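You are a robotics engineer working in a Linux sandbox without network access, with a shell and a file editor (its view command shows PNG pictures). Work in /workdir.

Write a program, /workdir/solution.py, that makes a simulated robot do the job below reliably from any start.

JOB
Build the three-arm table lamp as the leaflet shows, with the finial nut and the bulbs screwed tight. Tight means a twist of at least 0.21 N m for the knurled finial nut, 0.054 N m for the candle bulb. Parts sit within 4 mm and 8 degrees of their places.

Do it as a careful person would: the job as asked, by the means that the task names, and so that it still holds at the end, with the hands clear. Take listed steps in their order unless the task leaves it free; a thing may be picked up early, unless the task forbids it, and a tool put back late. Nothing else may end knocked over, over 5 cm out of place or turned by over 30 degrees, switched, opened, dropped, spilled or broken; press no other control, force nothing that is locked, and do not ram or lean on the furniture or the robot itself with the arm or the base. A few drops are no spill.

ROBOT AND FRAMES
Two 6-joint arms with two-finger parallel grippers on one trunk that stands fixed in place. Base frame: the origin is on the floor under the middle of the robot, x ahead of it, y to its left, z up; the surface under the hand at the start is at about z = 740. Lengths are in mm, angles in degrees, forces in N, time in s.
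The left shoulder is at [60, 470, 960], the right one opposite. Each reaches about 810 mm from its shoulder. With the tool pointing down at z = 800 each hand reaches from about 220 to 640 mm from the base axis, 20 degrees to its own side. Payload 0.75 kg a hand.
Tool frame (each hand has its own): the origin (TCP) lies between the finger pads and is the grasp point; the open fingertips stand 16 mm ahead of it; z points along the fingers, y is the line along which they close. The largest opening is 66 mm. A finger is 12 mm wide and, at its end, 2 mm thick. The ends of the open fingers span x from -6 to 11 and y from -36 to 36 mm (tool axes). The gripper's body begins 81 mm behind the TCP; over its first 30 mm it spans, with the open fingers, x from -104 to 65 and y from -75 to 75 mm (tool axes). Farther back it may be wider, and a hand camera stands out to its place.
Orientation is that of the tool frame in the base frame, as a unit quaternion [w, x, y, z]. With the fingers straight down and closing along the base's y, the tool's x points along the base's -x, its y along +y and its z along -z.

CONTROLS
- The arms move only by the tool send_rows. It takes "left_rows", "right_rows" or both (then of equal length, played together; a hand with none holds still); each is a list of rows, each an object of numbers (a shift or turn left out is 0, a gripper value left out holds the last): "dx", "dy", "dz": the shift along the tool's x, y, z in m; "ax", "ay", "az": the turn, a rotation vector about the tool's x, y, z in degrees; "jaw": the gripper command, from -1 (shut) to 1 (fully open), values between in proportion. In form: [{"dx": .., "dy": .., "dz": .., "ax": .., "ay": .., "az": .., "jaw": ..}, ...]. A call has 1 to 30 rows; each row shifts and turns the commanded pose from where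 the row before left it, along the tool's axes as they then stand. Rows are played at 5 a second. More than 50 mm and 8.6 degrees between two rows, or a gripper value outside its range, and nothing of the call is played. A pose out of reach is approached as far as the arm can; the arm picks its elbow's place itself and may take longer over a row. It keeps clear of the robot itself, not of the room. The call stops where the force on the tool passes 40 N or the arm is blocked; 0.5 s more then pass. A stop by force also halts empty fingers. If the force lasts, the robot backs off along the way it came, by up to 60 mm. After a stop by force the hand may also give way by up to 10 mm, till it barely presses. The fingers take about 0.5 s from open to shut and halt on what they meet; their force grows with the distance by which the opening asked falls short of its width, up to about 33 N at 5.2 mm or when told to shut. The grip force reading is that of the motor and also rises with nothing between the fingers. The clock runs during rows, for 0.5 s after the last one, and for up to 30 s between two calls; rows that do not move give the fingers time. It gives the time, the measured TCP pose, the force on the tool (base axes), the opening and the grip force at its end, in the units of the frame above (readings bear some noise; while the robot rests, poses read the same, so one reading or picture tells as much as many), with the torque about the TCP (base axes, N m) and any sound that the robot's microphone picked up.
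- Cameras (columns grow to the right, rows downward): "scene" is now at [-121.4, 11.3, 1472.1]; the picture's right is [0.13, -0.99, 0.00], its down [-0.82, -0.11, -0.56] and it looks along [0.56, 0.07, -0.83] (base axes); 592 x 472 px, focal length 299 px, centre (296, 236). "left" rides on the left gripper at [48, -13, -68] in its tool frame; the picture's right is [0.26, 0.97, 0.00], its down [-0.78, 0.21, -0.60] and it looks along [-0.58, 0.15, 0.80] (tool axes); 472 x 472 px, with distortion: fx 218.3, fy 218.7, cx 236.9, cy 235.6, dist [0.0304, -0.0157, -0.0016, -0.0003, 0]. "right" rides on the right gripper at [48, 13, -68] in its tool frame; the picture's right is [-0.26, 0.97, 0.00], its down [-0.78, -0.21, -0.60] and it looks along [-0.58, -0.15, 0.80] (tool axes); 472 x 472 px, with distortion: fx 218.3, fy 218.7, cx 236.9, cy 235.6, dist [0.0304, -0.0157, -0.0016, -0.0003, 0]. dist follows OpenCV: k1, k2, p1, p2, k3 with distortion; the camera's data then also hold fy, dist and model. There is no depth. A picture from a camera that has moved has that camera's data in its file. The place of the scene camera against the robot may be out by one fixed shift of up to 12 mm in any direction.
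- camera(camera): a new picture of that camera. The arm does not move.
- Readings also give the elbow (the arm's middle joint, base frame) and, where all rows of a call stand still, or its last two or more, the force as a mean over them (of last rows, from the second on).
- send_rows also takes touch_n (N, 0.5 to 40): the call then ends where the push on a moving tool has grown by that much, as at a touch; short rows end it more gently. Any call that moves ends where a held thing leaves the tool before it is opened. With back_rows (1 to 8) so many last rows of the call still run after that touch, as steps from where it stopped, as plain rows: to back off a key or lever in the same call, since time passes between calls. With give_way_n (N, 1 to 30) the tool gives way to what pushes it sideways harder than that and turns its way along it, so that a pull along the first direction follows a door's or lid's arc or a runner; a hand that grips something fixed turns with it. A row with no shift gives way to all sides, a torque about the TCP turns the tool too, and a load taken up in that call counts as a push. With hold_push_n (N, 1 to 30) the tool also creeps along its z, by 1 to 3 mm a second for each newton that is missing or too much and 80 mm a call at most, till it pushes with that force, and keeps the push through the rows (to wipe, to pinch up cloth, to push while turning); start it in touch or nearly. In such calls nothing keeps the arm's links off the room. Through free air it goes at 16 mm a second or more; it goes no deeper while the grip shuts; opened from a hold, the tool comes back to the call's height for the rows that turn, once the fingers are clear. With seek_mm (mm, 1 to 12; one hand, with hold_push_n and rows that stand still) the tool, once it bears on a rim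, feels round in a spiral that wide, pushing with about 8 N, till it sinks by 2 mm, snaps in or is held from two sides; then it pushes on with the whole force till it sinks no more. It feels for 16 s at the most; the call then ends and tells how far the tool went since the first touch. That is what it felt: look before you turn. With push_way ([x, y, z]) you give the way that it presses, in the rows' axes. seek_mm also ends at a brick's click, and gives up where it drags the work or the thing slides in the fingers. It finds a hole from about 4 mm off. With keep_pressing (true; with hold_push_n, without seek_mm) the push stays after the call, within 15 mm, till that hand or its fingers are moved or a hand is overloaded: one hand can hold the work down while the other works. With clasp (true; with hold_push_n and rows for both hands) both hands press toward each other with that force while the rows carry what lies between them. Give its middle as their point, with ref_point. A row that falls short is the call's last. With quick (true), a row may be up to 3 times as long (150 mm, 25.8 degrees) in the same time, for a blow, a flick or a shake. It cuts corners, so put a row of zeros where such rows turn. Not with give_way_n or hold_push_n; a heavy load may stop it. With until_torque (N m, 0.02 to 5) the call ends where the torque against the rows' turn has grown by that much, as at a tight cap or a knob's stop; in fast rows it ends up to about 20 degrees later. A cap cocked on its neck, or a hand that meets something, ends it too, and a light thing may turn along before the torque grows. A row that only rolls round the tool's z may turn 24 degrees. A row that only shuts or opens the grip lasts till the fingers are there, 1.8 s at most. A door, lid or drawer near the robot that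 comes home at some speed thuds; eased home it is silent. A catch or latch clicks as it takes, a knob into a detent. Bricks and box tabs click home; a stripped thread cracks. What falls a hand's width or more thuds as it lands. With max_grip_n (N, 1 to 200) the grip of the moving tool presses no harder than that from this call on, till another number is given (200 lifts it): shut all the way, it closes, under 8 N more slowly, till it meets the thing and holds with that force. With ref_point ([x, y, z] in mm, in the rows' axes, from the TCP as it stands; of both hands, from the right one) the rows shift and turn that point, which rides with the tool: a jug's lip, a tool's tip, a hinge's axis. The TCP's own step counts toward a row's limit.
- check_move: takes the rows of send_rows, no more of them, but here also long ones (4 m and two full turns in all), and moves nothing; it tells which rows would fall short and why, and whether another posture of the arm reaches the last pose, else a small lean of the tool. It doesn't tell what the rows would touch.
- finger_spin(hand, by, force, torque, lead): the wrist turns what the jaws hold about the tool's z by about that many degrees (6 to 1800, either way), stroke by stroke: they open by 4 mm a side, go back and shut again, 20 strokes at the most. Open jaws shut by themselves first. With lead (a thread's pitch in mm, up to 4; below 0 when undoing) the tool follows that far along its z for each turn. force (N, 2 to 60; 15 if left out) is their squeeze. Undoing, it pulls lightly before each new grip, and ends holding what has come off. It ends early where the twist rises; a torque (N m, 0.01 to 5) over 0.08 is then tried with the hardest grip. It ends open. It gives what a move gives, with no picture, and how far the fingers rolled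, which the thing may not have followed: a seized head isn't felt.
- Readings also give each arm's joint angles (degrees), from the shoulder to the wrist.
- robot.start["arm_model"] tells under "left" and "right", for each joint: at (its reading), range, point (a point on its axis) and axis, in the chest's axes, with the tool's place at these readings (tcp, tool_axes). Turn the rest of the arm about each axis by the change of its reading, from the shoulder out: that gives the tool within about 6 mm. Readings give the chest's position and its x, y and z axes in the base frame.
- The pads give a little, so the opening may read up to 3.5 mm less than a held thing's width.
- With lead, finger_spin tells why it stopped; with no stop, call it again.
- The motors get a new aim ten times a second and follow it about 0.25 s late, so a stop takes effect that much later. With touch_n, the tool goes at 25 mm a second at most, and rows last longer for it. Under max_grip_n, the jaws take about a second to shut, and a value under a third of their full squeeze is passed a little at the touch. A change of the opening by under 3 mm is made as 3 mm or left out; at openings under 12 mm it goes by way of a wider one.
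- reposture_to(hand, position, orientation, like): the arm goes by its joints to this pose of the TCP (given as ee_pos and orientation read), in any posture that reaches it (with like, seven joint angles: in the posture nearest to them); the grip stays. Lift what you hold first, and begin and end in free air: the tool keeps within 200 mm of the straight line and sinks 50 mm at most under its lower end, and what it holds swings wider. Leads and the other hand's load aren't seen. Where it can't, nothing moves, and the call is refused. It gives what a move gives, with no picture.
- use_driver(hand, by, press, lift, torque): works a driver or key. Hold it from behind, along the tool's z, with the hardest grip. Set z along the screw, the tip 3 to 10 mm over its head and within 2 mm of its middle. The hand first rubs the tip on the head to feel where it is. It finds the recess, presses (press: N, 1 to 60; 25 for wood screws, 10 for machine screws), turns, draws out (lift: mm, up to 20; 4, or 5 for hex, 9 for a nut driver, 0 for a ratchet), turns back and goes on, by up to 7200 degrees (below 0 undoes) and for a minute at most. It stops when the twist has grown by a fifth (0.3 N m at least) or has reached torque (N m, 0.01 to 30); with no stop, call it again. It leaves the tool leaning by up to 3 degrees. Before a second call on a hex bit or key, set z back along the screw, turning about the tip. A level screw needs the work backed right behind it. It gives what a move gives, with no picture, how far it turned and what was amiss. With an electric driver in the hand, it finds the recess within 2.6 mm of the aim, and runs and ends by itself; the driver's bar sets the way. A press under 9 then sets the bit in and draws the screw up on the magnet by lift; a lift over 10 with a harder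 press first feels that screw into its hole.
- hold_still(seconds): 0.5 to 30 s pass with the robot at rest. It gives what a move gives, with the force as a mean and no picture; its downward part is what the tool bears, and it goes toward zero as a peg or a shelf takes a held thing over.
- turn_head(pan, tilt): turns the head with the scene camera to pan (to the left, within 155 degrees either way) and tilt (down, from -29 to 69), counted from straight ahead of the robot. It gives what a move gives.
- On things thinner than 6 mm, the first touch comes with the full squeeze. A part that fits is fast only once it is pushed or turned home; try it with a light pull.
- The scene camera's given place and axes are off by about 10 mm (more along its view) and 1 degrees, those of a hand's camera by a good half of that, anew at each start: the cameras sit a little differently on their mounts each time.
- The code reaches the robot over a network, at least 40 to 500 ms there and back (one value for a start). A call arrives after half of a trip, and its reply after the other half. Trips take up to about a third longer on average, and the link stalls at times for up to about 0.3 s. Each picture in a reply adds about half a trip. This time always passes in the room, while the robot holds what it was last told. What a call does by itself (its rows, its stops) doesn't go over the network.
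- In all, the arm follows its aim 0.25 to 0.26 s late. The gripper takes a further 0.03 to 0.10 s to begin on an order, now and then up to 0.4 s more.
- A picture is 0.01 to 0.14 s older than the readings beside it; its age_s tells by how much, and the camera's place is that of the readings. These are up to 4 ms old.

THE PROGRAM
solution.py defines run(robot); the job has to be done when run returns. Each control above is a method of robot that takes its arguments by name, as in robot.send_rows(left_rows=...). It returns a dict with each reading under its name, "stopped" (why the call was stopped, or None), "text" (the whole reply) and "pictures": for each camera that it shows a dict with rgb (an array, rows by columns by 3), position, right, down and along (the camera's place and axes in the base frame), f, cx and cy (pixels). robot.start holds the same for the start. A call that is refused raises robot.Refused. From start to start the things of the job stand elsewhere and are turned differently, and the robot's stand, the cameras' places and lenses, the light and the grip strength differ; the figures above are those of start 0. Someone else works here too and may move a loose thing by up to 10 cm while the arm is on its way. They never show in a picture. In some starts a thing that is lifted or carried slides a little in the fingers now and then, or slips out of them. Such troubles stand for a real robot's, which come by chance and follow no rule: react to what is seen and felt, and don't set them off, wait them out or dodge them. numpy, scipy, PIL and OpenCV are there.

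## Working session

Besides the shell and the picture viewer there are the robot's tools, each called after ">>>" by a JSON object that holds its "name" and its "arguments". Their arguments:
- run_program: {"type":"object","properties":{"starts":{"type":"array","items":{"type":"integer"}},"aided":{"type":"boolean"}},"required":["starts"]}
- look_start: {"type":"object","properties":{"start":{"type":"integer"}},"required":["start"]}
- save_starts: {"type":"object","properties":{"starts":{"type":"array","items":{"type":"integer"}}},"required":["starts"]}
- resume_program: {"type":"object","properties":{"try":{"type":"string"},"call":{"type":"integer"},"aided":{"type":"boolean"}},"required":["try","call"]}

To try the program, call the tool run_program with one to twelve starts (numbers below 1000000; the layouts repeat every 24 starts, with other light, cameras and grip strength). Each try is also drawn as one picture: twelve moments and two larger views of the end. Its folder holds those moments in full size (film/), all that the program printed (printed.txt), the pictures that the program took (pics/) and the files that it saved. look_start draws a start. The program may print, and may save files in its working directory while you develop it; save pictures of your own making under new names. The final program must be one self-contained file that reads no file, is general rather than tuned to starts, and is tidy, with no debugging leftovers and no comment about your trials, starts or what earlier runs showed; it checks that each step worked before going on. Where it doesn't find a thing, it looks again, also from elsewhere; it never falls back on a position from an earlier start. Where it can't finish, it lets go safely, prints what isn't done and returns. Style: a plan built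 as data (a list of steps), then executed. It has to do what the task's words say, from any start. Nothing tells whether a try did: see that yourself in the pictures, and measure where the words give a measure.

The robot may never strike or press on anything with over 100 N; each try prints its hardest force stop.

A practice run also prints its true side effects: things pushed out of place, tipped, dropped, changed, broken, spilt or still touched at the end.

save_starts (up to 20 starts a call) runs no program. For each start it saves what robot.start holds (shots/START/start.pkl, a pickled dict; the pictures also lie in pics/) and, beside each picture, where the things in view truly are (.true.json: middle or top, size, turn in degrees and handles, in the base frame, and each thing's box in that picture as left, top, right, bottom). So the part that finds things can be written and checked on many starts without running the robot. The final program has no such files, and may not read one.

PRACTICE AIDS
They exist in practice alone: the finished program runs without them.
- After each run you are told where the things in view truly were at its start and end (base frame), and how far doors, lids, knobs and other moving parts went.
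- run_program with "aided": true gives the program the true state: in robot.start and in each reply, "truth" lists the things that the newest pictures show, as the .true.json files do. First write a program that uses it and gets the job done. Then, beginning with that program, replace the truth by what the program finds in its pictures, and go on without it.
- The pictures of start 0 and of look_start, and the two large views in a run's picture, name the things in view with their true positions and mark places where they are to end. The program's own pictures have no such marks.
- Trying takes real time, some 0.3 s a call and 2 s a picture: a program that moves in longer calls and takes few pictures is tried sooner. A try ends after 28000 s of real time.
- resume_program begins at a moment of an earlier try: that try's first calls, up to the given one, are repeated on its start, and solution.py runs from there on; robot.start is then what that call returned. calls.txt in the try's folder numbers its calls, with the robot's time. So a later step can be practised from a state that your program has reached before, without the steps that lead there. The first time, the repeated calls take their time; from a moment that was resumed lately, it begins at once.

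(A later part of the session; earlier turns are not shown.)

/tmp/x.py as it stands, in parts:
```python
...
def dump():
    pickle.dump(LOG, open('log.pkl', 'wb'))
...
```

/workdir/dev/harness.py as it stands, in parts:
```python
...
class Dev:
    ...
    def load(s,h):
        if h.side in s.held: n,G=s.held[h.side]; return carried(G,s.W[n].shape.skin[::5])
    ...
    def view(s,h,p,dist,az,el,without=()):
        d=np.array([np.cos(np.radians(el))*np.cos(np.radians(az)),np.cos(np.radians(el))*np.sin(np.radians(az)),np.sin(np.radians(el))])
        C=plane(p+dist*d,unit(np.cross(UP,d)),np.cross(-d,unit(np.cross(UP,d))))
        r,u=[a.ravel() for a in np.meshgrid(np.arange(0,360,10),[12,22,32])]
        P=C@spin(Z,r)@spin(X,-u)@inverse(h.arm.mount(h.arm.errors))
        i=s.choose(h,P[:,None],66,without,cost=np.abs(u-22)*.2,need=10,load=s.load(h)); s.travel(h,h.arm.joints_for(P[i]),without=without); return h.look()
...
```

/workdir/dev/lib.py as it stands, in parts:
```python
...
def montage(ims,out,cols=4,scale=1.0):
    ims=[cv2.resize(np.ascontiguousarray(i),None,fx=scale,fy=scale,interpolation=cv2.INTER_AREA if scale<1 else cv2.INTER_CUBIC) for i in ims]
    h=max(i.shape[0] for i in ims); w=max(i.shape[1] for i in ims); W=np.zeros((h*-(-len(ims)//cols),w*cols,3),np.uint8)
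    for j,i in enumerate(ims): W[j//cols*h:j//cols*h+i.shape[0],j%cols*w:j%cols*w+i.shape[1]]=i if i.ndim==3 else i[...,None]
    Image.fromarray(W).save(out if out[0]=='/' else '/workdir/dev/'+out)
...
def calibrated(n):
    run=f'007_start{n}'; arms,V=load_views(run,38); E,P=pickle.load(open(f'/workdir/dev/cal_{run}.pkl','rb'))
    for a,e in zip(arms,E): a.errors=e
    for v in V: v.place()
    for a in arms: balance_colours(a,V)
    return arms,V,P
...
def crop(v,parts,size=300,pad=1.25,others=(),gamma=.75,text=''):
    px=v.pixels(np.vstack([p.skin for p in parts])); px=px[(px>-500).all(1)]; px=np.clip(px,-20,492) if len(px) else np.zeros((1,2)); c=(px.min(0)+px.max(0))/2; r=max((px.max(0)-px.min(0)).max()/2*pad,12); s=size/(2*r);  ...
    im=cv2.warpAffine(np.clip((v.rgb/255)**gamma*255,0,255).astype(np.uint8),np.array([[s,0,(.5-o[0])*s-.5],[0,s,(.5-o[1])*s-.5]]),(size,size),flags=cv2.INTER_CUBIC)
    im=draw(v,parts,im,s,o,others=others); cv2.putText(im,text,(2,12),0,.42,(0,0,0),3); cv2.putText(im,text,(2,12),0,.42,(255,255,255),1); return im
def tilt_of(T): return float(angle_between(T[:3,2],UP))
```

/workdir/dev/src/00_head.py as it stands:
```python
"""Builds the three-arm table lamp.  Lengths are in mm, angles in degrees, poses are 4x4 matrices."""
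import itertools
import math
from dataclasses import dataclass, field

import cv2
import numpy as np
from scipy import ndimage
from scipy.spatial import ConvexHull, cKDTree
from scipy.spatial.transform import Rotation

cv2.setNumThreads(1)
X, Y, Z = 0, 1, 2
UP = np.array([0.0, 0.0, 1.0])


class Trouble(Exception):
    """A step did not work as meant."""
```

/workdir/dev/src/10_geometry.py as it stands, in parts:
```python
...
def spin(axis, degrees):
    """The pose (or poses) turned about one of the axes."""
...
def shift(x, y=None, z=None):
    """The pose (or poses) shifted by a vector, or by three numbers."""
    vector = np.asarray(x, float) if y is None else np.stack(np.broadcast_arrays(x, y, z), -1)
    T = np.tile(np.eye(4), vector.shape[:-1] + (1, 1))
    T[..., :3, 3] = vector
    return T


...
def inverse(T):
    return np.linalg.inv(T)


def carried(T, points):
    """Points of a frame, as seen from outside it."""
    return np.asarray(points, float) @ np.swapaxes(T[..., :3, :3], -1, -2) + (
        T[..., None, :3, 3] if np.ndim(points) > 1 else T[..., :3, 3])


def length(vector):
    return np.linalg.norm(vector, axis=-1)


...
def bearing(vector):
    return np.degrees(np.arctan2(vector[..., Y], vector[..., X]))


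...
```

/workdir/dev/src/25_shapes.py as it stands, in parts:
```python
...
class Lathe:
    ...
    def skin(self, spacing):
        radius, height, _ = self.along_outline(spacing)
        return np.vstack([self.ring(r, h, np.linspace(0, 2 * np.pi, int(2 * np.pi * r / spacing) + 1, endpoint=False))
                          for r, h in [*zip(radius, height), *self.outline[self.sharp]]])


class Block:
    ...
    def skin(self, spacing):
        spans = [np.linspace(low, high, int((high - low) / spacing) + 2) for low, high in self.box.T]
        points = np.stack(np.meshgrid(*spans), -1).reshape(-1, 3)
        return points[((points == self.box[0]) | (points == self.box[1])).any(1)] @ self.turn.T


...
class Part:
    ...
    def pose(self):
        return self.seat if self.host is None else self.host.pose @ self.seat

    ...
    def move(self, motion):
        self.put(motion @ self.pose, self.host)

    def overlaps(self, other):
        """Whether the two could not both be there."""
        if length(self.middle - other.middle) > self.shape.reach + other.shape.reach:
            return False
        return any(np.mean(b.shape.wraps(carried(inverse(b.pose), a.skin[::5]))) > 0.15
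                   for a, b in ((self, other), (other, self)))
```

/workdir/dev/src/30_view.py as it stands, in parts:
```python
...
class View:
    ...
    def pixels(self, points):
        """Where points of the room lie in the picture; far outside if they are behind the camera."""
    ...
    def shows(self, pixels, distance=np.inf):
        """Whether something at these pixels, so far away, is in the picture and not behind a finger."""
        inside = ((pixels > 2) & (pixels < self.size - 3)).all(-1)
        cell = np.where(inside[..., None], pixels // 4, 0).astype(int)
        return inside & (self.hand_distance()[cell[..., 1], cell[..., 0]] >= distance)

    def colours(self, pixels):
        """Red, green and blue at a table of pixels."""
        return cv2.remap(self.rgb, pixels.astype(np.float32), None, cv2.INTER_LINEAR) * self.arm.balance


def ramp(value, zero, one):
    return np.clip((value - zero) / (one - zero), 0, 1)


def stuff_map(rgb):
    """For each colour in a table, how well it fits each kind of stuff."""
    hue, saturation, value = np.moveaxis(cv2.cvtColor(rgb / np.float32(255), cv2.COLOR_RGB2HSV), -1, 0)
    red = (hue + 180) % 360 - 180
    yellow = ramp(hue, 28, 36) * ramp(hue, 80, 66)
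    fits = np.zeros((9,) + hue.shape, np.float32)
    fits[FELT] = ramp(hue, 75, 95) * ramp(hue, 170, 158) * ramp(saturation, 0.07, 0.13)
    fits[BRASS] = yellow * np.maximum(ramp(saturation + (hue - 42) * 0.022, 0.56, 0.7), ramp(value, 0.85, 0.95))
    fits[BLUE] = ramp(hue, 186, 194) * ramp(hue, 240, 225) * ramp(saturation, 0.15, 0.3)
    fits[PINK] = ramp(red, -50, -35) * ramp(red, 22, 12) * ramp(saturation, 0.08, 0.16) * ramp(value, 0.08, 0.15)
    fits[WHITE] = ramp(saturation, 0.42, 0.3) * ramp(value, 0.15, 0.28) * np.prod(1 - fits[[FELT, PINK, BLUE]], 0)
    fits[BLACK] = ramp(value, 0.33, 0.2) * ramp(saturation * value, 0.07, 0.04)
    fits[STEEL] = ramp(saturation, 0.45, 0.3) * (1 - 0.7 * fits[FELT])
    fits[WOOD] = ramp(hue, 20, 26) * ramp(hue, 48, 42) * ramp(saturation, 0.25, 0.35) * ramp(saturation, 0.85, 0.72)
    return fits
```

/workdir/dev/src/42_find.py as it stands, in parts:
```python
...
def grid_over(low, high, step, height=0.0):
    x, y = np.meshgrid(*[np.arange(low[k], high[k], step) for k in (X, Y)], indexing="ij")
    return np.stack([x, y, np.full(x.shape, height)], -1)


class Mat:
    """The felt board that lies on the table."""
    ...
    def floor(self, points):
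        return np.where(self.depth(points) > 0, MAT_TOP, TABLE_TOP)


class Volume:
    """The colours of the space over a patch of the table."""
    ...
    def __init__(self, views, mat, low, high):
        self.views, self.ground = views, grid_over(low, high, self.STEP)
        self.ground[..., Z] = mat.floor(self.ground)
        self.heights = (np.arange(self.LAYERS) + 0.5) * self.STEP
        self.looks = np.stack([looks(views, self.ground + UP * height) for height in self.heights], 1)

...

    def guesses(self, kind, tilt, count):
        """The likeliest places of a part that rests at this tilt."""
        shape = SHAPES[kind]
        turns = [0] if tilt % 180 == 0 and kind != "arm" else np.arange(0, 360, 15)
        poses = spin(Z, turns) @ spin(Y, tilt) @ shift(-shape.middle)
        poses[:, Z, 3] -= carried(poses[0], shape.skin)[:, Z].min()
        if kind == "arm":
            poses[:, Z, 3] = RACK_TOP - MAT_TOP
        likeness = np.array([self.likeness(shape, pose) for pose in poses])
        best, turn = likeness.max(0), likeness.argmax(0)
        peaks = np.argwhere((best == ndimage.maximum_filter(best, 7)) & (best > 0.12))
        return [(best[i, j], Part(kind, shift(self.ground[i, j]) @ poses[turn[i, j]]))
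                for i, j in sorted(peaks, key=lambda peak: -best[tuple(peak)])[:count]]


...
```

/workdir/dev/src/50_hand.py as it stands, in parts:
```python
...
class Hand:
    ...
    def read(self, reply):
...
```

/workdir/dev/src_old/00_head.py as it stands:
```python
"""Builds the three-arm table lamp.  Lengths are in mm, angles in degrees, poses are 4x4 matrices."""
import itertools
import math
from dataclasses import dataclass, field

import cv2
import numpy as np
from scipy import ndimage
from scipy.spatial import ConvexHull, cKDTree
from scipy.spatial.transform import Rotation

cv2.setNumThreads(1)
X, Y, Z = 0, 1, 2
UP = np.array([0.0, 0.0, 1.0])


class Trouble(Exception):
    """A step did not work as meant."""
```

View /workdir/dev/a.png

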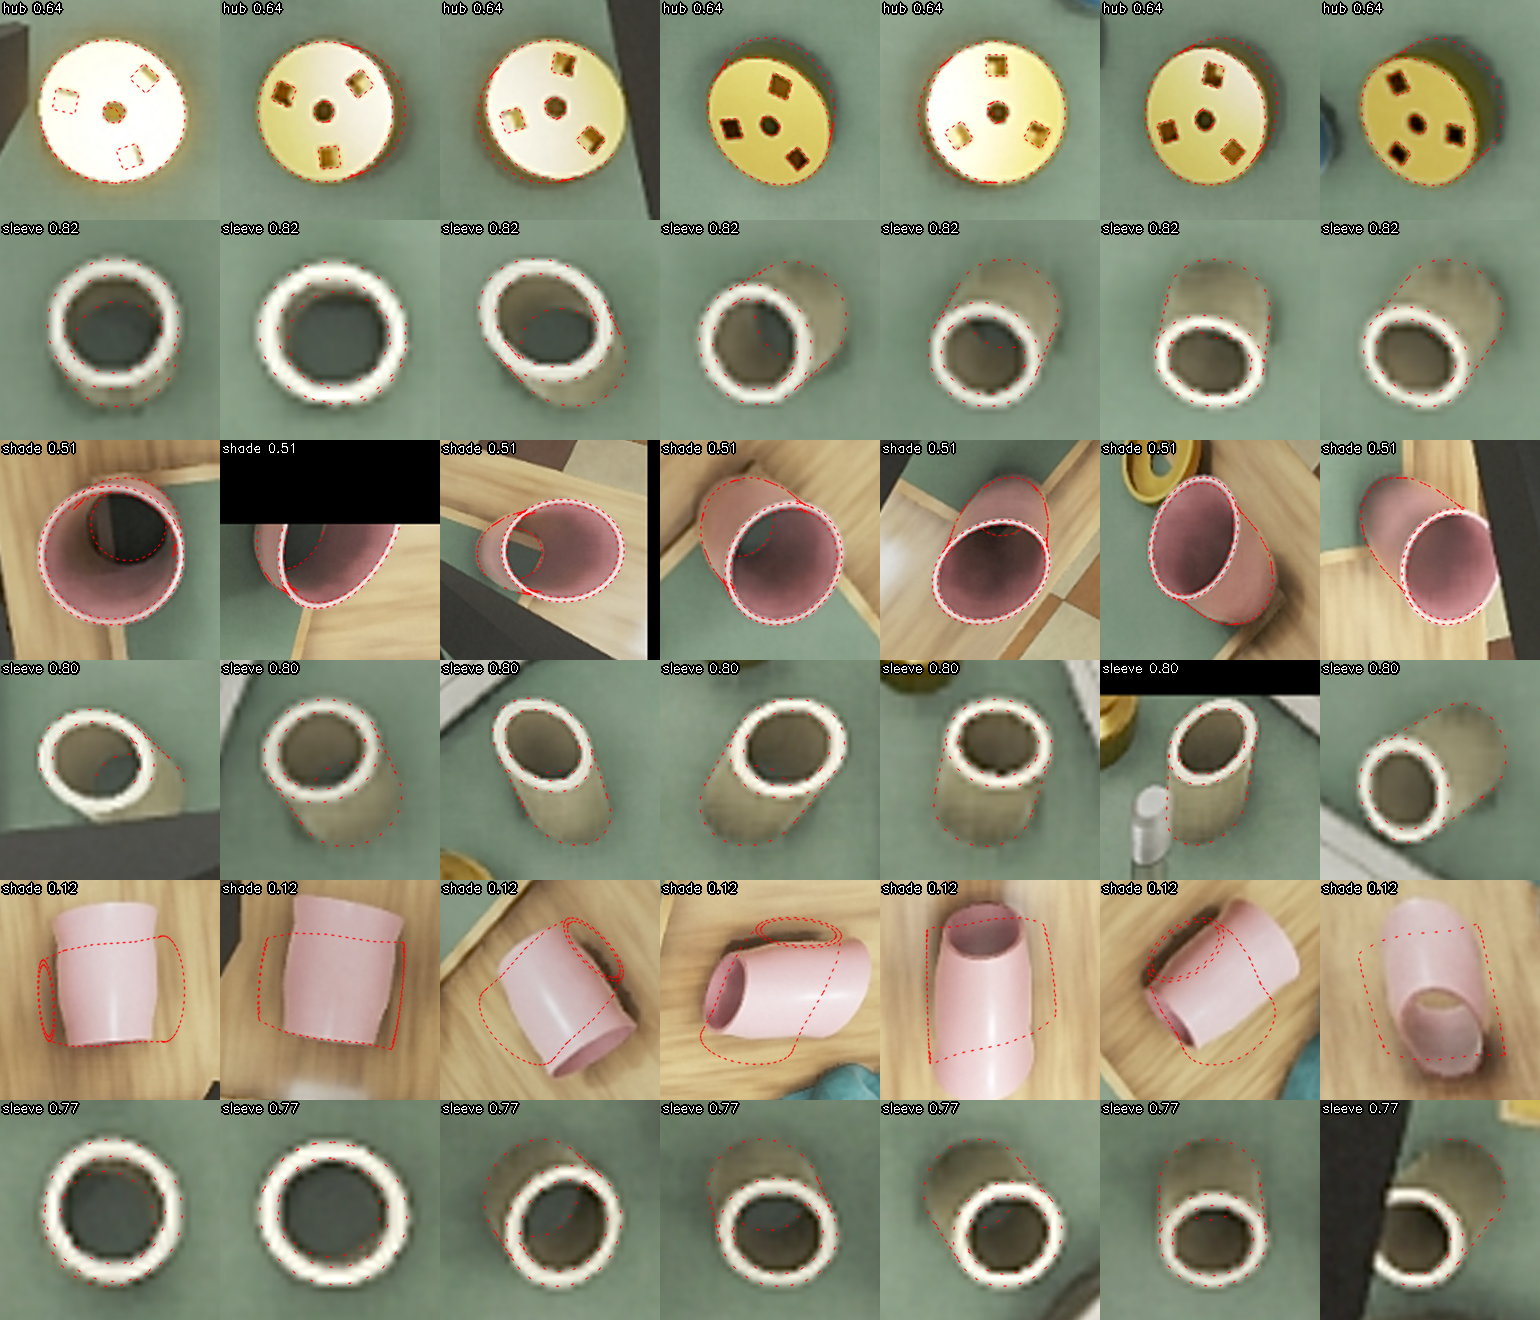

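```bash
cd /workdir/dev; python - <<'E'
s=open('src/42_find.py').read()
a=s.index('    def guesses(self')
s=s[:a]+'''    def guesses(self, kind, tilt):
        """For each likely place of a part that rests at this tilt, the poses worth trying."""
        shape = SHAPES[kind]
        poses = spin(Z, np.arange(0, 360, 15)) @ spin(Y, tilt) @ shift(-shape.middle)
        poses[:, Z, 3] -= carried(poses[0], shape.skin)[:, Z].min()
        if kind == "arm":
            poses[:, Z, 3] = RACK_TOP - MAT_TOP
        upright = tilt % 180 == 0 and kind != "arm"
        likeness = np.array([self.likeness(shape, pose) for pose in (poses[:1] if upright else poses)])
        best = likeness.max(0)
        peaks = np.argwhere((best == ndimage.maximum_filter(best, 7)) & (best > 0.1))
        others = [0, 2, 4, 6] if kind == "hub" else [0] if upright or kind == "arm" else range(0, 24, 3)
        for i, j in sorted(peaks, key=lambda peak: -best[tuple(peak)])[:14 if upright else COUNTS[kind] + 3]:
            yield [Part(kind, shift(self.ground[i, j]) @ poses[(likeness[:, i, j].argmax() + k) % 24]) for k in others]

    def find(self, kinds, known):
        """Looks for parts of the listed kinds among those that are known."""
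        found = []
        for round_ in ({"foot", "arm", "bead"}, "as laid out", "fallen over"):
            missing = Counter(kinds) - Counter(part.kind for part in found)
            there, tried = known + found, []
            for kind in missing:
                for tilt in RESTS[kind]:
                    usual = tilt == 0 or kind in ("bulb", "shade") or len(kinds) < 4
                    if kind in round_ if isinstance(round_, set) else usual == (round_ == "as laid out"):
                        for poses in self.guesses(kind, tilt):
                            if not any(poses[0].overlaps(other) for other in there):
                                part = max(poses, key=lambda guess: self.settle(guess, there, 3, (6, 3, 1.5)))
                                tried.append((self.settle(part, there, 7, (3, 1.8, 1.2)) - 0.02 * (tilt > 0), part))
            for support, part in sorted(tried, key=lambda pair: -pair[0]):
                part.support = support
                if support > 0.35 and missing[part.kind] and not any(part.overlaps(other) for other in found):
                    missing[part.kind] -= 1
                    found.append(part)
        return found

    def settle(self, part, others, count, reaches):
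        """Fits a part whose place is roughly known; returns how well the pictures bear it out."""
        found = fit([part], nearest_views(self.views, part.middle, count), shift(part.middle), loose_spread(part), others, reaches)
        part.move(found.motion)
        afloat = (part.skin[:, Z] - self.mat.floor(part.skin)).min() if part.kind != "arm" else part.pose[Z, 3] - RACK_TOP
        return found.support * ramp(found.count, 10, 40) * ramp(abs(afloat), 12, 3.5)


def nearest_views(views, point, count):
    shown = [view for view in views if view.shows(view.pixels(point), length(point - view.eye))]
    return sorted(shown, key=lambda view: length(view.eye - point))[:count]


def loose_spread(part):
    """How far a loose part may be from a rough guess."""
    standing = abs(part.pose[Z, Z]) > 0.9
    tilt = 1 if part.kind == "arm" else 0 if standing and part.kind != "shade" else 7
    return np.array([5, 5, 2.5, tilt, tilt, 12])
'''
s=s.replace("self.views, self.ground = views, grid_over","self.views, self.mat, self.ground = views, mat, grid_over")
open('src/42_find.py','w').write(s)
s=open('src/30_view.py').read()
s=s.replace("    fits[BLUE] =","    fits[BRASS] = np.maximum(fits[BRASS], 0.8 * ramp(value, 0.82, 0.92) * ramp(hue, 150, 100))\n    fits[BLUE] =")
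open('src/30_view.py','w').write(s)
s=open('src/00_head.py').read()
s=s.replace("from dataclasses","from collections import Counter\nfrom dataclasses")
open('src/00_head.py','w').write(s)
E
cat > t1.py <<'E'
from lib import *
ims=[]
for n in map(int,sys.argv[2:]):
    t=time.time(); arms,V,P=calibrated(n)
    mat=Mat(V); vol=Volume(V,mat,*WORK_SPACE)
    F=vol.find(list(Counter(COUNTS).elements()),[]); F.sort(key=lambda p:list(COUNTS).index(p.kind))
    print(n,len(F),round(time.time()-t),[a.balance for a in arms],inverse(mat.frame)[:2,3],mat.half,' '.join(f'{p.kind}:{p.support:.2f}'+(f'/{tilt_of(p.pose):.0f}' if tilt_of(p.pose)>3 else '') for p in F),flush=True)
    row=[crop(nearest_views(V,p.middle,3)[-1],[p],90,1.4,text=p.kind) for p in F]; ims+=row+[np.zeros((90,90,3),np.uint8)]*(21-len(row))
    pickle.dump([(p.kind,p.pose) for p in F],open(f'found_{n}.pkl','wb'))
montage(ims,sys.argv[1],21)
E
export OPENBLAS_NUM_THREADS=1; python t1.py a.png 0 3 5 6 9 10 > o1.txt & python t1.py b.png 13 14 19 20 21 23 > o2.txt; wait; cat o1.txt o2.txt
```

```text
0 21 18 [array([1.  , 0.98, 0.95], dtype=float32), array([1.11, 1.09, 1.07], dtype=float32)] [576.9 -41.6] [244.65 362.12] foot:0.63 stem:0.50 bead:0.56 hub:0.49 arm:0.42 arm:0.39 arm:0.37 cover:0.70 nut:0.57 pan:0.72 pan:0.59 pan:0.59 sleeve:0.68 sleeve:0.67 sleeve:0.63 bulb:0.64/99 bulb:0.62/99 bulb:0.62/98 shade:0.42 shade:0.38 shade:0.35
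3 21 17 [array([1.  , 0.99, 1.01], dtype=float32), array([1.02, 1.03, 1.05], dtype=float32)] [580. -42.] [236. 360.] foot:0.67 stem:0.65 bead:0.72 hub:0.65 arm:0.51 arm:0.49 arm:0.47 cover:0.80 nut:0.57 pan:0.80 pan:0.76 pan:0.70 sleeve:0.82 sleeve:0.81 sleeve:0.77 bulb:0.77/100 bulb:0.72/100 bulb:0.69/71 shade:0.67/90 shade:0.54 shade:0.53
5 20 17 [array([1.07, 1.05, 1.05], dtype=float32), array([1.06, 1.02, 1.  ], dtype=float32)] [574. -50.] [242. 360.] foot:0.68 stem:0.62 bead:0.62 hub:0.56 arm:0.50 arm:0.50 arm:0.46 cover:0.75 nut:0.61 pan:0.75 pan:0.69 pan:0.67 sleeve:0.76 sleeve:0.76 sleeve:0.75 bulb:0.71/101 bulb:0.70/101 bulb:0.69/99 shade:0.46 shade:0.46
6 20 17 [array([1.01, 1.01, 1.01], dtype=float32), array([1.05, 1.09, 1.12], dtype=float32)] [571.69 -56.6 ] [250.17 360.89] foot:0.69 stem:0.69 bead:0.64 hub:0.68 arm:0.52 arm:0.51 arm:0.50 cover:0.79 nut:0.62 pan:0.82 pan:0.76 pan:0.70 sleeve:0.78 sleeve:0.77 bulb:0.76/100 bulb:0.69/99 bulb:0.62/99 shade:0.56 shade:0.53 shade:0.50
9 17 17 [array([0.92, 0.99, 1.02], dtype=float32), array([0.91, 0.9 , 0.89], dtype=float32)] [481.54  99.01] [360.58 260.7 ] foot:0.66 stem:0.64 bead:0.62 hub:0.67 arm:0.40 arm:0.38 arm:0.37 cover:0.87 nut:0.64 pan:0.76 pan:0.75 pan:0.59 sleeve:0.67 bulb:0.73/101 bulb:0.72/100 bulb:0.71/100 shade:0.43/11
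10 20 17 [array([0.98, 0.96, 0.96], dtype=float32), array([1.06, 1.08, 1.12], dtype=float32)] [572.  52.] [358. 244.] foot:0.62 stem:0.63 bead:0.55 hub:0.54 arm:0.46 arm:0.45 arm:0.40 cover:0.69 nut:0.50 pan:0.66 pan:0.63 pan:0.57 sleeve:0.70 sleeve:0.67 sleeve:0.67 bulb:0.76/99 bulb:0.75/100 bulb:0.67/100 shade:0.45 shade:0.44
13 19 17 [array([0.98, 0.98, 0.96], dtype=float32), array([0.93, 0.96, 0.99], dtype=float32)] [530. -10.] [360. 258.] foot:0.65 stem:0.54 bead:0.64 hub:0.60 arm:0.50 arm:0.50 arm:0.48 cover:0.83 nut:0.52 pan:0.74 pan:0.65 pan:0.65 sleeve:0.71 sleeve:0.70 bulb:0.79/98 bulb:0.76/100 bulb:0.70/101 shade:0.52 shade:0.47
14 19 17 [array([0.97, 0.98, 1.  ], dtype=float32), array([0.87, 0.94, 0.99], dtype=float32)] [568. -48.] [248. 358.] foot:0.66 stem:0.62 bead:0.66 hub:0.54 arm:0.50 arm:0.47 arm:0.47 cover:0.81 nut:0.68 pan:0.83 pan:0.73 pan:0.70 sleeve:0.74 sleeve:0.71 bulb:0.71/101 bulb:0.70/100 bulb:0.68/98 shade:0.48 shade:0.48
19 19 18 [array([0.92, 0.94, 0.93], dtype=float32), array([1.14, 1.17, 1.19], dtype=float32)] [550.82 -88.26] [360.4  261.43] foot:0.63 stem:0.57 bead:0.61 hub:0.61 arm:0.40 arm:0.38 arm:0.36 cover:0.66 nut:0.54 pan:0.78 pan:0.69 pan:0.67 sleeve:0.77 sleeve:0.72 sleeve:0.65 bulb:0.75/98 bulb:0.67/99 shade:0.51/13 shade:0.47
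20 19 16 [array([0.95, 0.97, 0.96], dtype=float32), array([1.09, 1.12, 1.14], dtype=float32)] [572.  98.] [360. 244.] foot:0.64 stem:0.65 bead:0.67 hub:0.61 arm:0.41 arm:0.40 arm:0.40 cover:0.73 nut:0.63 pan:0.78 pan:0.71 pan:0.71 sleeve:0.79 sleeve:0.77 sleeve:0.71 bulb:0.73/101 bulb:0.67/100 bulb:0.43/92 shade:0.53
21 21 16 [array([1.03, 1.04, 1.06], dtype=float32), array([1.08, 1.09, 1.13], dtype=float32)] [596. -46.] [360. 220.] foot:0.62 stem:0.56 bead:0.56 hub:0.57 arm:0.44 arm:0.41 arm:0.40 cover:0.65 nut:0.57 pan:0.71 pan:0.69 pan:0.65 sleeve:0.70 sleeve:0.69 sleeve:0.68 bulb:0.72/100 bulb:0.62/98 bulb:0.60/99 shade:0.46 shade:0.44 shade:0.40
23 21 16 [array([0.92, 0.91, 0.9 ], dtype=float32), array([1.  , 0.99, 0.99], dtype=float32)] [ 568. -100.] [358. 248.] foot:0.65 stem:0.57 bead:0.63 hub:0.58 arm:0.47 arm:0.47 arm:0.46 cover:0.73 nut:0.62 pan:0.76 pan:0.61 pan:0.59 sleeve:0.75 sleeve:0.74 sleeve:0.69 bulb:0.75/100 bulb:0.68/101 bulb:0.64/100 shade:0.50 shade:0.47 shade:0.41/8
```

```bash
cd /workdir/dev; cat > t2.py <<'E'
from lib import *
ims=[]
for n in map(int,sys.argv[1:]):
    arms,V,P=calibrated(n); g=grid_over((150,-620),(850,680),2.5,762); tot=np.zeros(g.shape); w=0
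    for v in V:
        px=v.pixels(g); k=v.shows(px)*(300/length(g-v.eye))**10; tot+=k[...,None]*v.colours(px); w=w+k
    im=np.clip(tot/(w[...,None]+1e-9),0,255).astype(np.uint8).copy()
    for k,T in pickle.load(open(f'found_{n}.pkl','rb')):
        m=Part(k,T).middle; cv2.circle(im,(int((m[1]+620)/2.5),int((m[0]-150)/2.5)),2,(255,0,0),-1)
    im=im[::-1,::-1].copy(); cv2.putText(im,str(n),(5,20),0,.7,(255,255,0),2); ims.append(im)
montage(ims,'a.png',3,1.2)
E
python t2.py 5 6 9 10 13 14 19 20 21
```

```text
(no output)
```

View /workdir/dev/a.png

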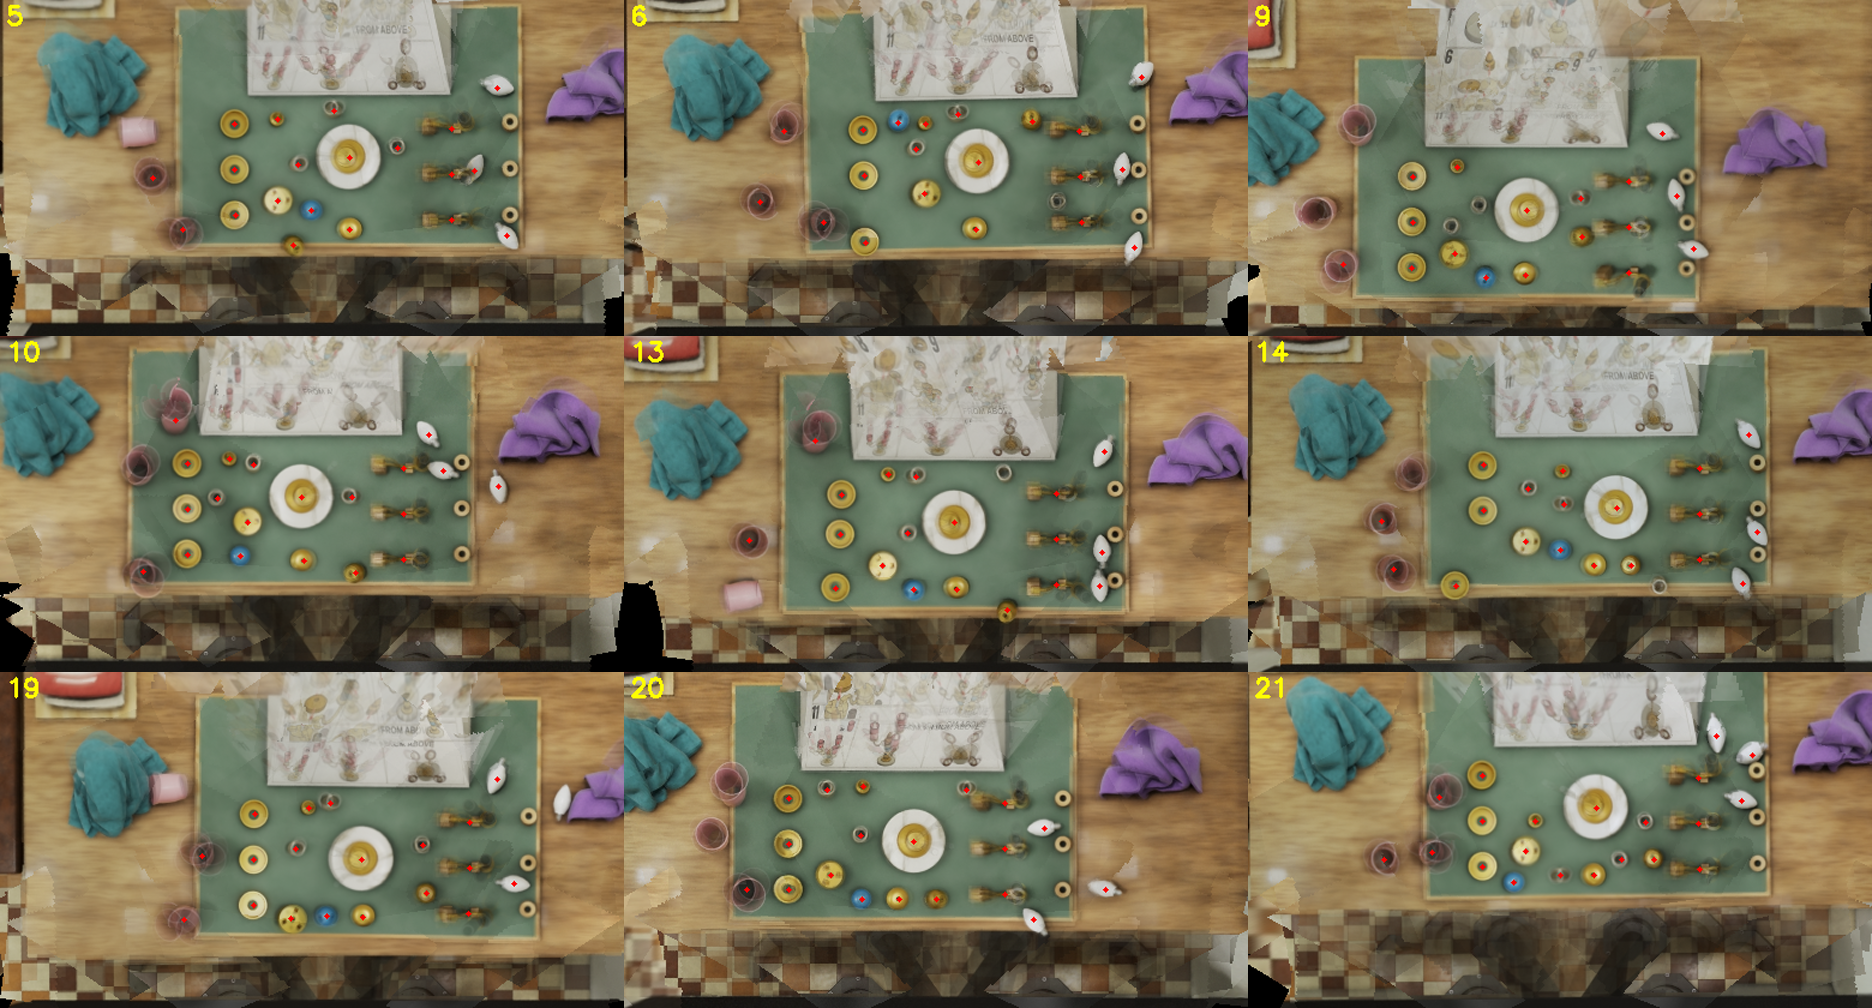

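```bash
cd /workdir/dev; cat > t3.py <<'E'
from lib import *
ims=[]
for n,kind in [(5,'shade'),(9,'shade'),(13,'shade'),(19,'shade'),(20,'shade'),(9,'sleeve'),(14,'sleeve'),(19,'bulb')]:
    arms,V,P=calibrated(n); mat=Mat(V); vol=Volume(V,mat,*WORK_SPACE); print(n,kind,bearing(mat.frame[:3,0]))
    R=[]
    for tilt in RESTS[kind][:2] if kind!='bulb' else [100]:
        for poses in vol.guesses(kind,tilt):
            m=poses[0].middle
            S=[vol.settle(g,[],3,(6,3,1.5)) for g in poses]; p=poses[np.argmax(S)]; s=vol.settle(p,[],7,(3,1.8,1.2)); R.append((s,p))
            print('  ',tilt,m,np.array(S),round(s,2),p.middle,round(tilt_of(p.pose)))
    R.sort(key=lambda r:-r[0])
    if kind=='shade':
      for s,p in R[:4]: ims+=[crop(v,[p],160,1.5,text=f'{n} {s:.2f}') for v in (nearest_views(V,p.middle,3)*3)[:3]]
montage(ims,'a.png',12)
E
python t3.py
```

```text
5 shade 0.0
   0 [480.   360.   773.75] [0.57] 0.46 [479.08 360.82 775.08] 2
   0 [570.   375.   773.75] [0.12] 0.13 [571.35 377.68 776.17] 7
   0 [370.   295.   782.75] [0.5] 0.46 [370.03 297.89 783.79] 1
   0 [560.   405.   773.75] [0.07] 0.02 [559.88 401.12 765.84] 7
   88 [570.   375.   767.59] [0.1  0.05 0.16 0.07 0.12 0.05 0.13 0.05] 0.19 [572.39 380.73 766.96] 85
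   88 [480.   360.   767.59] [0.14 0.16 0.17 0.14 0.16 0.2  0.15 0.16] 0.16 [476.09 366.74 770.64] 92
   88 [370.   295.   776.59] [0.15 0.14 0.16 0.17 0.15 0.11 0.16 0.09] 0.14 [370.87 297.83 779.15] 78
9 shade -89.62552642822266
   0 [290.   495.   773.75] [0.28] 0.43 [297.7  481.83 777.01] 11
   0 [410.   545.   773.75] [0.15] 0.22 [409.7  533.11 774.51] 2
   0 [595.   455.   782.75] [0.12] 0.09 [590.64 454.47 789.  ] 2
   0 [795.   655.   773.75] [0.09] 0.08 [793.14 659.68 772.62] 15
   88 [405.   550.   767.59] [0.17 0.21 0.13 0.14 0.15 0.23 0.17 0.17] 0.17 [405.32 539.68 769.11] 86
   88 [285.   500.   767.59] [0.21 0.12 0.12 0.15 0.2  0.17 0.09 0.13] 0.18 [283.29 502.2  767.06] 89
   88 [600.   460.   767.59] [0.04 0.02 0.1  0.   0.   0.02 0.04 0.09] 0.11 [596.39 458.82 770.41] 78
   88 [790.   655.   767.59] [0.12 0.1  0.2  0.11 0.14 0.08 0.15 0.09] 0.2 [787.11 654.56 770.56] 78
13 shade -90.0
   0 [630.   280.   782.75] [0.55] 0.52 [631.73 280.8  783.74] 1
   0 [310.   450.   773.75] [0.1] 0.11 [307.67 447.28 776.7 ] 9
   0 [315.   415.   773.75] [0.13] 0.13 [310.91 419.78 772.4 ] 4
   0 [425.   415.   773.75] [0.51] 0.47 [423.37 417.68 775.17] 2
   0 [425.   395.   773.75] [0.09] 0.1 [428.9  400.33 774.39] 3
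   88 [640.   280.   776.59] [0.16 0.2  0.15 0.19 0.13 0.18 0.14 0.2 ] 0.13 [640.54 283.42 772.55] 83
   88 [305.   445.   767.59] [0.24 0.07 0.18 0.06 0.19 0.06 0.18 0.08] 0.08 [301.56 439.41 776.6 ] 84
   88 [420.   415.   767.59] [0.14 0.21 0.14 0.14 0.18 0.19 0.17 0.17] 0.16 [425.   416.27 770.79] 81
   88 [805.   595.   767.59] [0.08 0.08 0.06 0.05 0.08 0.07 0.08 0.06] 0.1 [805.09 600.87 768.91] 93
19 shade -89.2970199584961
   0 [595.   350.   773.75] [0.11] 0.09 [595.02 345.47 775.98] 9
   0 [330.   300.   773.75] [0.55] 0.51 [334.66 296.39 780.36] 13
   0 [600.   310.   773.75] [0.13] 0.12 [604.34 315.77 774.7 ] 9
   0 [805.   565.   773.75] [0.14] 0.1 [808.82 564.35 777.94] 10
   0 [465.   255.   782.75] [0.5] 0.47 [466.12 258.38 785.92] 1
   0 [805.   445.   773.75] [0.1] 0.08 [808.67 446.22 771.91] 7
   0 [470.   285.   773.75] [0.01] 0.0 [472.33 281.99 770.73] 5
   88 [605.   350.   767.59] [0.33 0.08 0.12 0.08 0.08 0.07 0.14 0.11] 0.27 [607.42 342.16 772.  ] 76
   88 [335.   295.   767.59] [0.   0.02 0.12 0.18 0.12 0.11 0.16 0.05] 0.16 [338.43 299.91 772.54] 78
   88 [465.   240.   776.59] [0.1  0.06 0.07 0.09 0.08 0.07 0.07 0.11] 0.11 [468.73 246.52 778.27] 92
   88 [805.   555.   767.59] [0.13 0.13 0.08 0.16 0.13 0.11 0.12 0.14] 0.15 [796.37 553.87 768.06] 88
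   88 [805.   505.   767.59] [0.07 0.08 0.04 0.04 0.07 0.06 0.06 0.05] 0.08 [812.12 504.27 767.12] 93
20 shade -90.0
   0 [615.   460.   773.75] [0.03] 0.26 [601.3  453.62 776.58] 3
   0 [515.   505.   773.75] [0.12] 0.11 [511.41 503.16 775.35] 1
   0 [395.   425.   782.75] [0.53] 0.53 [396.35 423.68 781.54] 1
   0 [390.   445.   782.75] [0.09] 0.09 [389.1  441.33 784.37] 2
   0 [400.   400.   782.75] [0.06] 0.09 [399.74 404.65 781.84] 5
   88 [625.   460.   767.59] [0.02 0.06 0.06 0.01 0.1  0.11 0.08 0.08] 0.06 [618.   459.4  767.67] 81
   88 [520.   510.   767.59] [0.16 0.14 0.17 0.15 0.16 0.16 0.18 0.11] 0.16 [514.91 507.85 765.72] 73
   88 [390.   445.   776.59] [0.15 0.11 0.14 0.14 0.09 0.07 0.12 0.16] 0.14 [393.19 438.01 779.34] 91
   88 [395.   420.   776.59] [0.04 0.2  0.15 0.1  0.2  0.15 0.23 0.15] 0.19 [392.92 423.9  775.55] 84
9 sleeve -89.62552642822266
   0 [ 580. -170.  763.] [0.1] 0.13 [ 577.22 -168.8   760.01] 0
   0 [ 320. -265.  754.] [0.04] 0.03 [ 324.08 -264.91  752.68] 0
   0 [ 570. -195.  763.] [0.19] 0.18 [ 569.28 -190.78  763.83] 0
   0 [ 430. -215.  763.] [0.25] 0.23 [ 434.01 -215.92  759.35] 0
   0 [ 460. -210.  763.] [0.2] 0.15 [ 456.36 -210.87  760.41] 0
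   0 [555. 300. 763.] [0.19] 0.18 [558.28 296.66 764.45] 0
   0 [ 335. -235.  763.] [0.22] 0.21 [ 332.6  -241.33  763.17] 0
   0 [ 520. -515.  754.] [0.09] 0.09 [ 512.62 -517.48  753.64] 0
   0 [465. 100. 763.] [0.21] 0.18 [462.13  97.03 758.6 ] 0
   0 [360.  90. 763.] [0.15] 0.16 [360.78  88.11 762.28] 0
   0 [360. 110. 763.] [0.13] 0.15 [360.79 108.51 761.32] 0
   0 [435. -10. 763.] [0.66] 0.67 [436.75 -13.98 765.13] 0
   0 [ 555. -100.  763.] [0.18] 0.16 [555.79 -96.65 761.16] 0
   0 [ 575. -515.  754.] [0.11] 0.11 [ 569.05 -510.17  757.07] 0
   90 [ 580.   -170.    763.47] [0.34 0.18 0.13 0.34 0.35 0.18 0.13 0.32] 0.28 [ 581.75 -170.69  761.57] 74
   90 [ 320.   -265.    754.47] [0.03 0.02 0.05 0.04 0.04 0.02 0.07 0.05] 0.05 [ 321.91 -262.19  753.3 ] 80
   90 [ 435.   -215.    763.47] [0.36 0.18 0.23 0.32 0.37 0.17 0.23 0.32] 0.24 [ 439.03 -213.64  768.72] 89
   90 [360.    90.   763.47] [0.42 0.09 0.22 0.27 0.43 0.09 0.23 0.26] 0.42 [361.61  90.29 763.95] 82
   90 [460.    85.   763.47] [0.44 0.09 0.32 0.14 0.43 0.07 0.32 0.15] 0.3 [461.08  90.43 759.87] 94
   90 [ 460.   -210.    763.47] [0.45 0.25 0.25 0.22 0.46 0.26 0.25 0.24] 0.13 [ 457.18 -213.96  757.3 ] 81
14 sleeve 0.0
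   0 [ 655. -355.  763.] [0.28] 0.27 [ 649.39 -358.83  759.45] 0
   0 [ 630. -375.  763.] [0.22] 0.18 [ 628.7  -373.    765.45] 0
   0 [ 450. -375.  763.] [0.2] 0.2 [ 447.6  -377.02  761.11] 0
   0 [ 430. -390.  763.] [0.2] 0.11 [ 431.6  -389.08  756.79] 0
   0 [530.  95. 763.] [0.74] 0.74 [530.7   95.56 761.28] 0
   0 [545. -90. 763.] [0.2] 0.16 [541.97 -89.79 760.07] 0
   0 [ 350. -345.  763.] [0.11] 0.13 [ 347.13 -343.23  759.73] 0
   0 [500.  25. 763.] [0.72] 0.71 [499.11  21.44 761.63] 0
   0 [440. -80. 763.] [0.15] 0.13 [440.34 -83.45 762.37] 0
   0 [ 330. -355.  763.] [0.15] 0.17 [ 329.75 -353.64  761.  ] 0
   0 [ 640. -480.  754.] [0.2] 0.2 [ 637.04 -485.53  755.25] 0
   0 [ 655. -245.  763.] [0.12] 0.13 [ 653.62 -244.13  763.18] 0
   0 [ 610. -470.  754.] [0.17] 0.16 [ 609.02 -474.18  751.98] 0
   0 [ 650. -170.  763.] [0.11] 0.14 [ 654.71 -165.55  761.99] 0
   90 [ 655.   -355.    763.47] [0.21 0.28 0.22 0.23 0.21 0.28 0.2  0.2 ] 0.22 [ 654.44 -358.8   760.46] 96
   90 [ 630.   -375.    763.47] [0.28 0.29 0.23 0.21 0.28 0.25 0.23 0.21] 0.35 [ 635.93 -367.76  767.27] 109
   90 [ 540.   -105.    763.47] [0.43 0.08 0.23 0.44 0.44 0.07 0.24 0.39] 0.34 [ 538.61 -107.65  760.77] 79
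   90 [ 445.   -380.    763.47] [0.33 0.31 0.21 0.25 0.35 0.31 0.21 0.24] 0.34 [ 440.66 -381.58  760.21] 88
   90 [530.   100.   763.47] [0.35 0.43 0.33 0.39 0.38 0.43 0.32 0.38] 0.39 [532.34  93.98 763.3 ] 87
   90 [540.   -75.   763.47] [0.34 0.07 0.35 0.06 0.32 0.06 0.35 0.06] 0.26 [542.73 -84.85 760.27] 95
19 bulb -89.2970199584961
   100 [ 410.   -395.    766.38] [0.71 0.43 0.1  0.11 0.45 0.29 0.1  0.12] 0.66 [ 408.27 -390.65  767.29] 99
   100 [ 630.   -360.    766.38] [0.81 0.1  0.09 0.21 0.51 0.14 0.07 0.44] 0.76 [ 626.9  -357.34  768.83] 98
   100 [ 595.   -495.    757.38] [0.35 0.34 0.08 0.07 0.25 0.2  0.08 0.1 ] 0.32 [ 584.88 -493.81  761.76] 91
   100 [480.    65.   766.38] [0.17 0.18 0.16 0.17 0.18 0.18 0.16 0.18] 0.18 [481.34  68.6  768.59] 99
   100 [575.   -10.   766.38] [0.22 0.13 0.14 0.15 0.19 0.16 0.15 0.25] 0.22 [575.08 -10.65 766.4 ] 113
   100 [515.   -75.   766.38] [0.25 0.14 0.04 0.23 0.24 0.11 0.06 0.13] 0.23 [510.53 -72.92 763.18] 95
```

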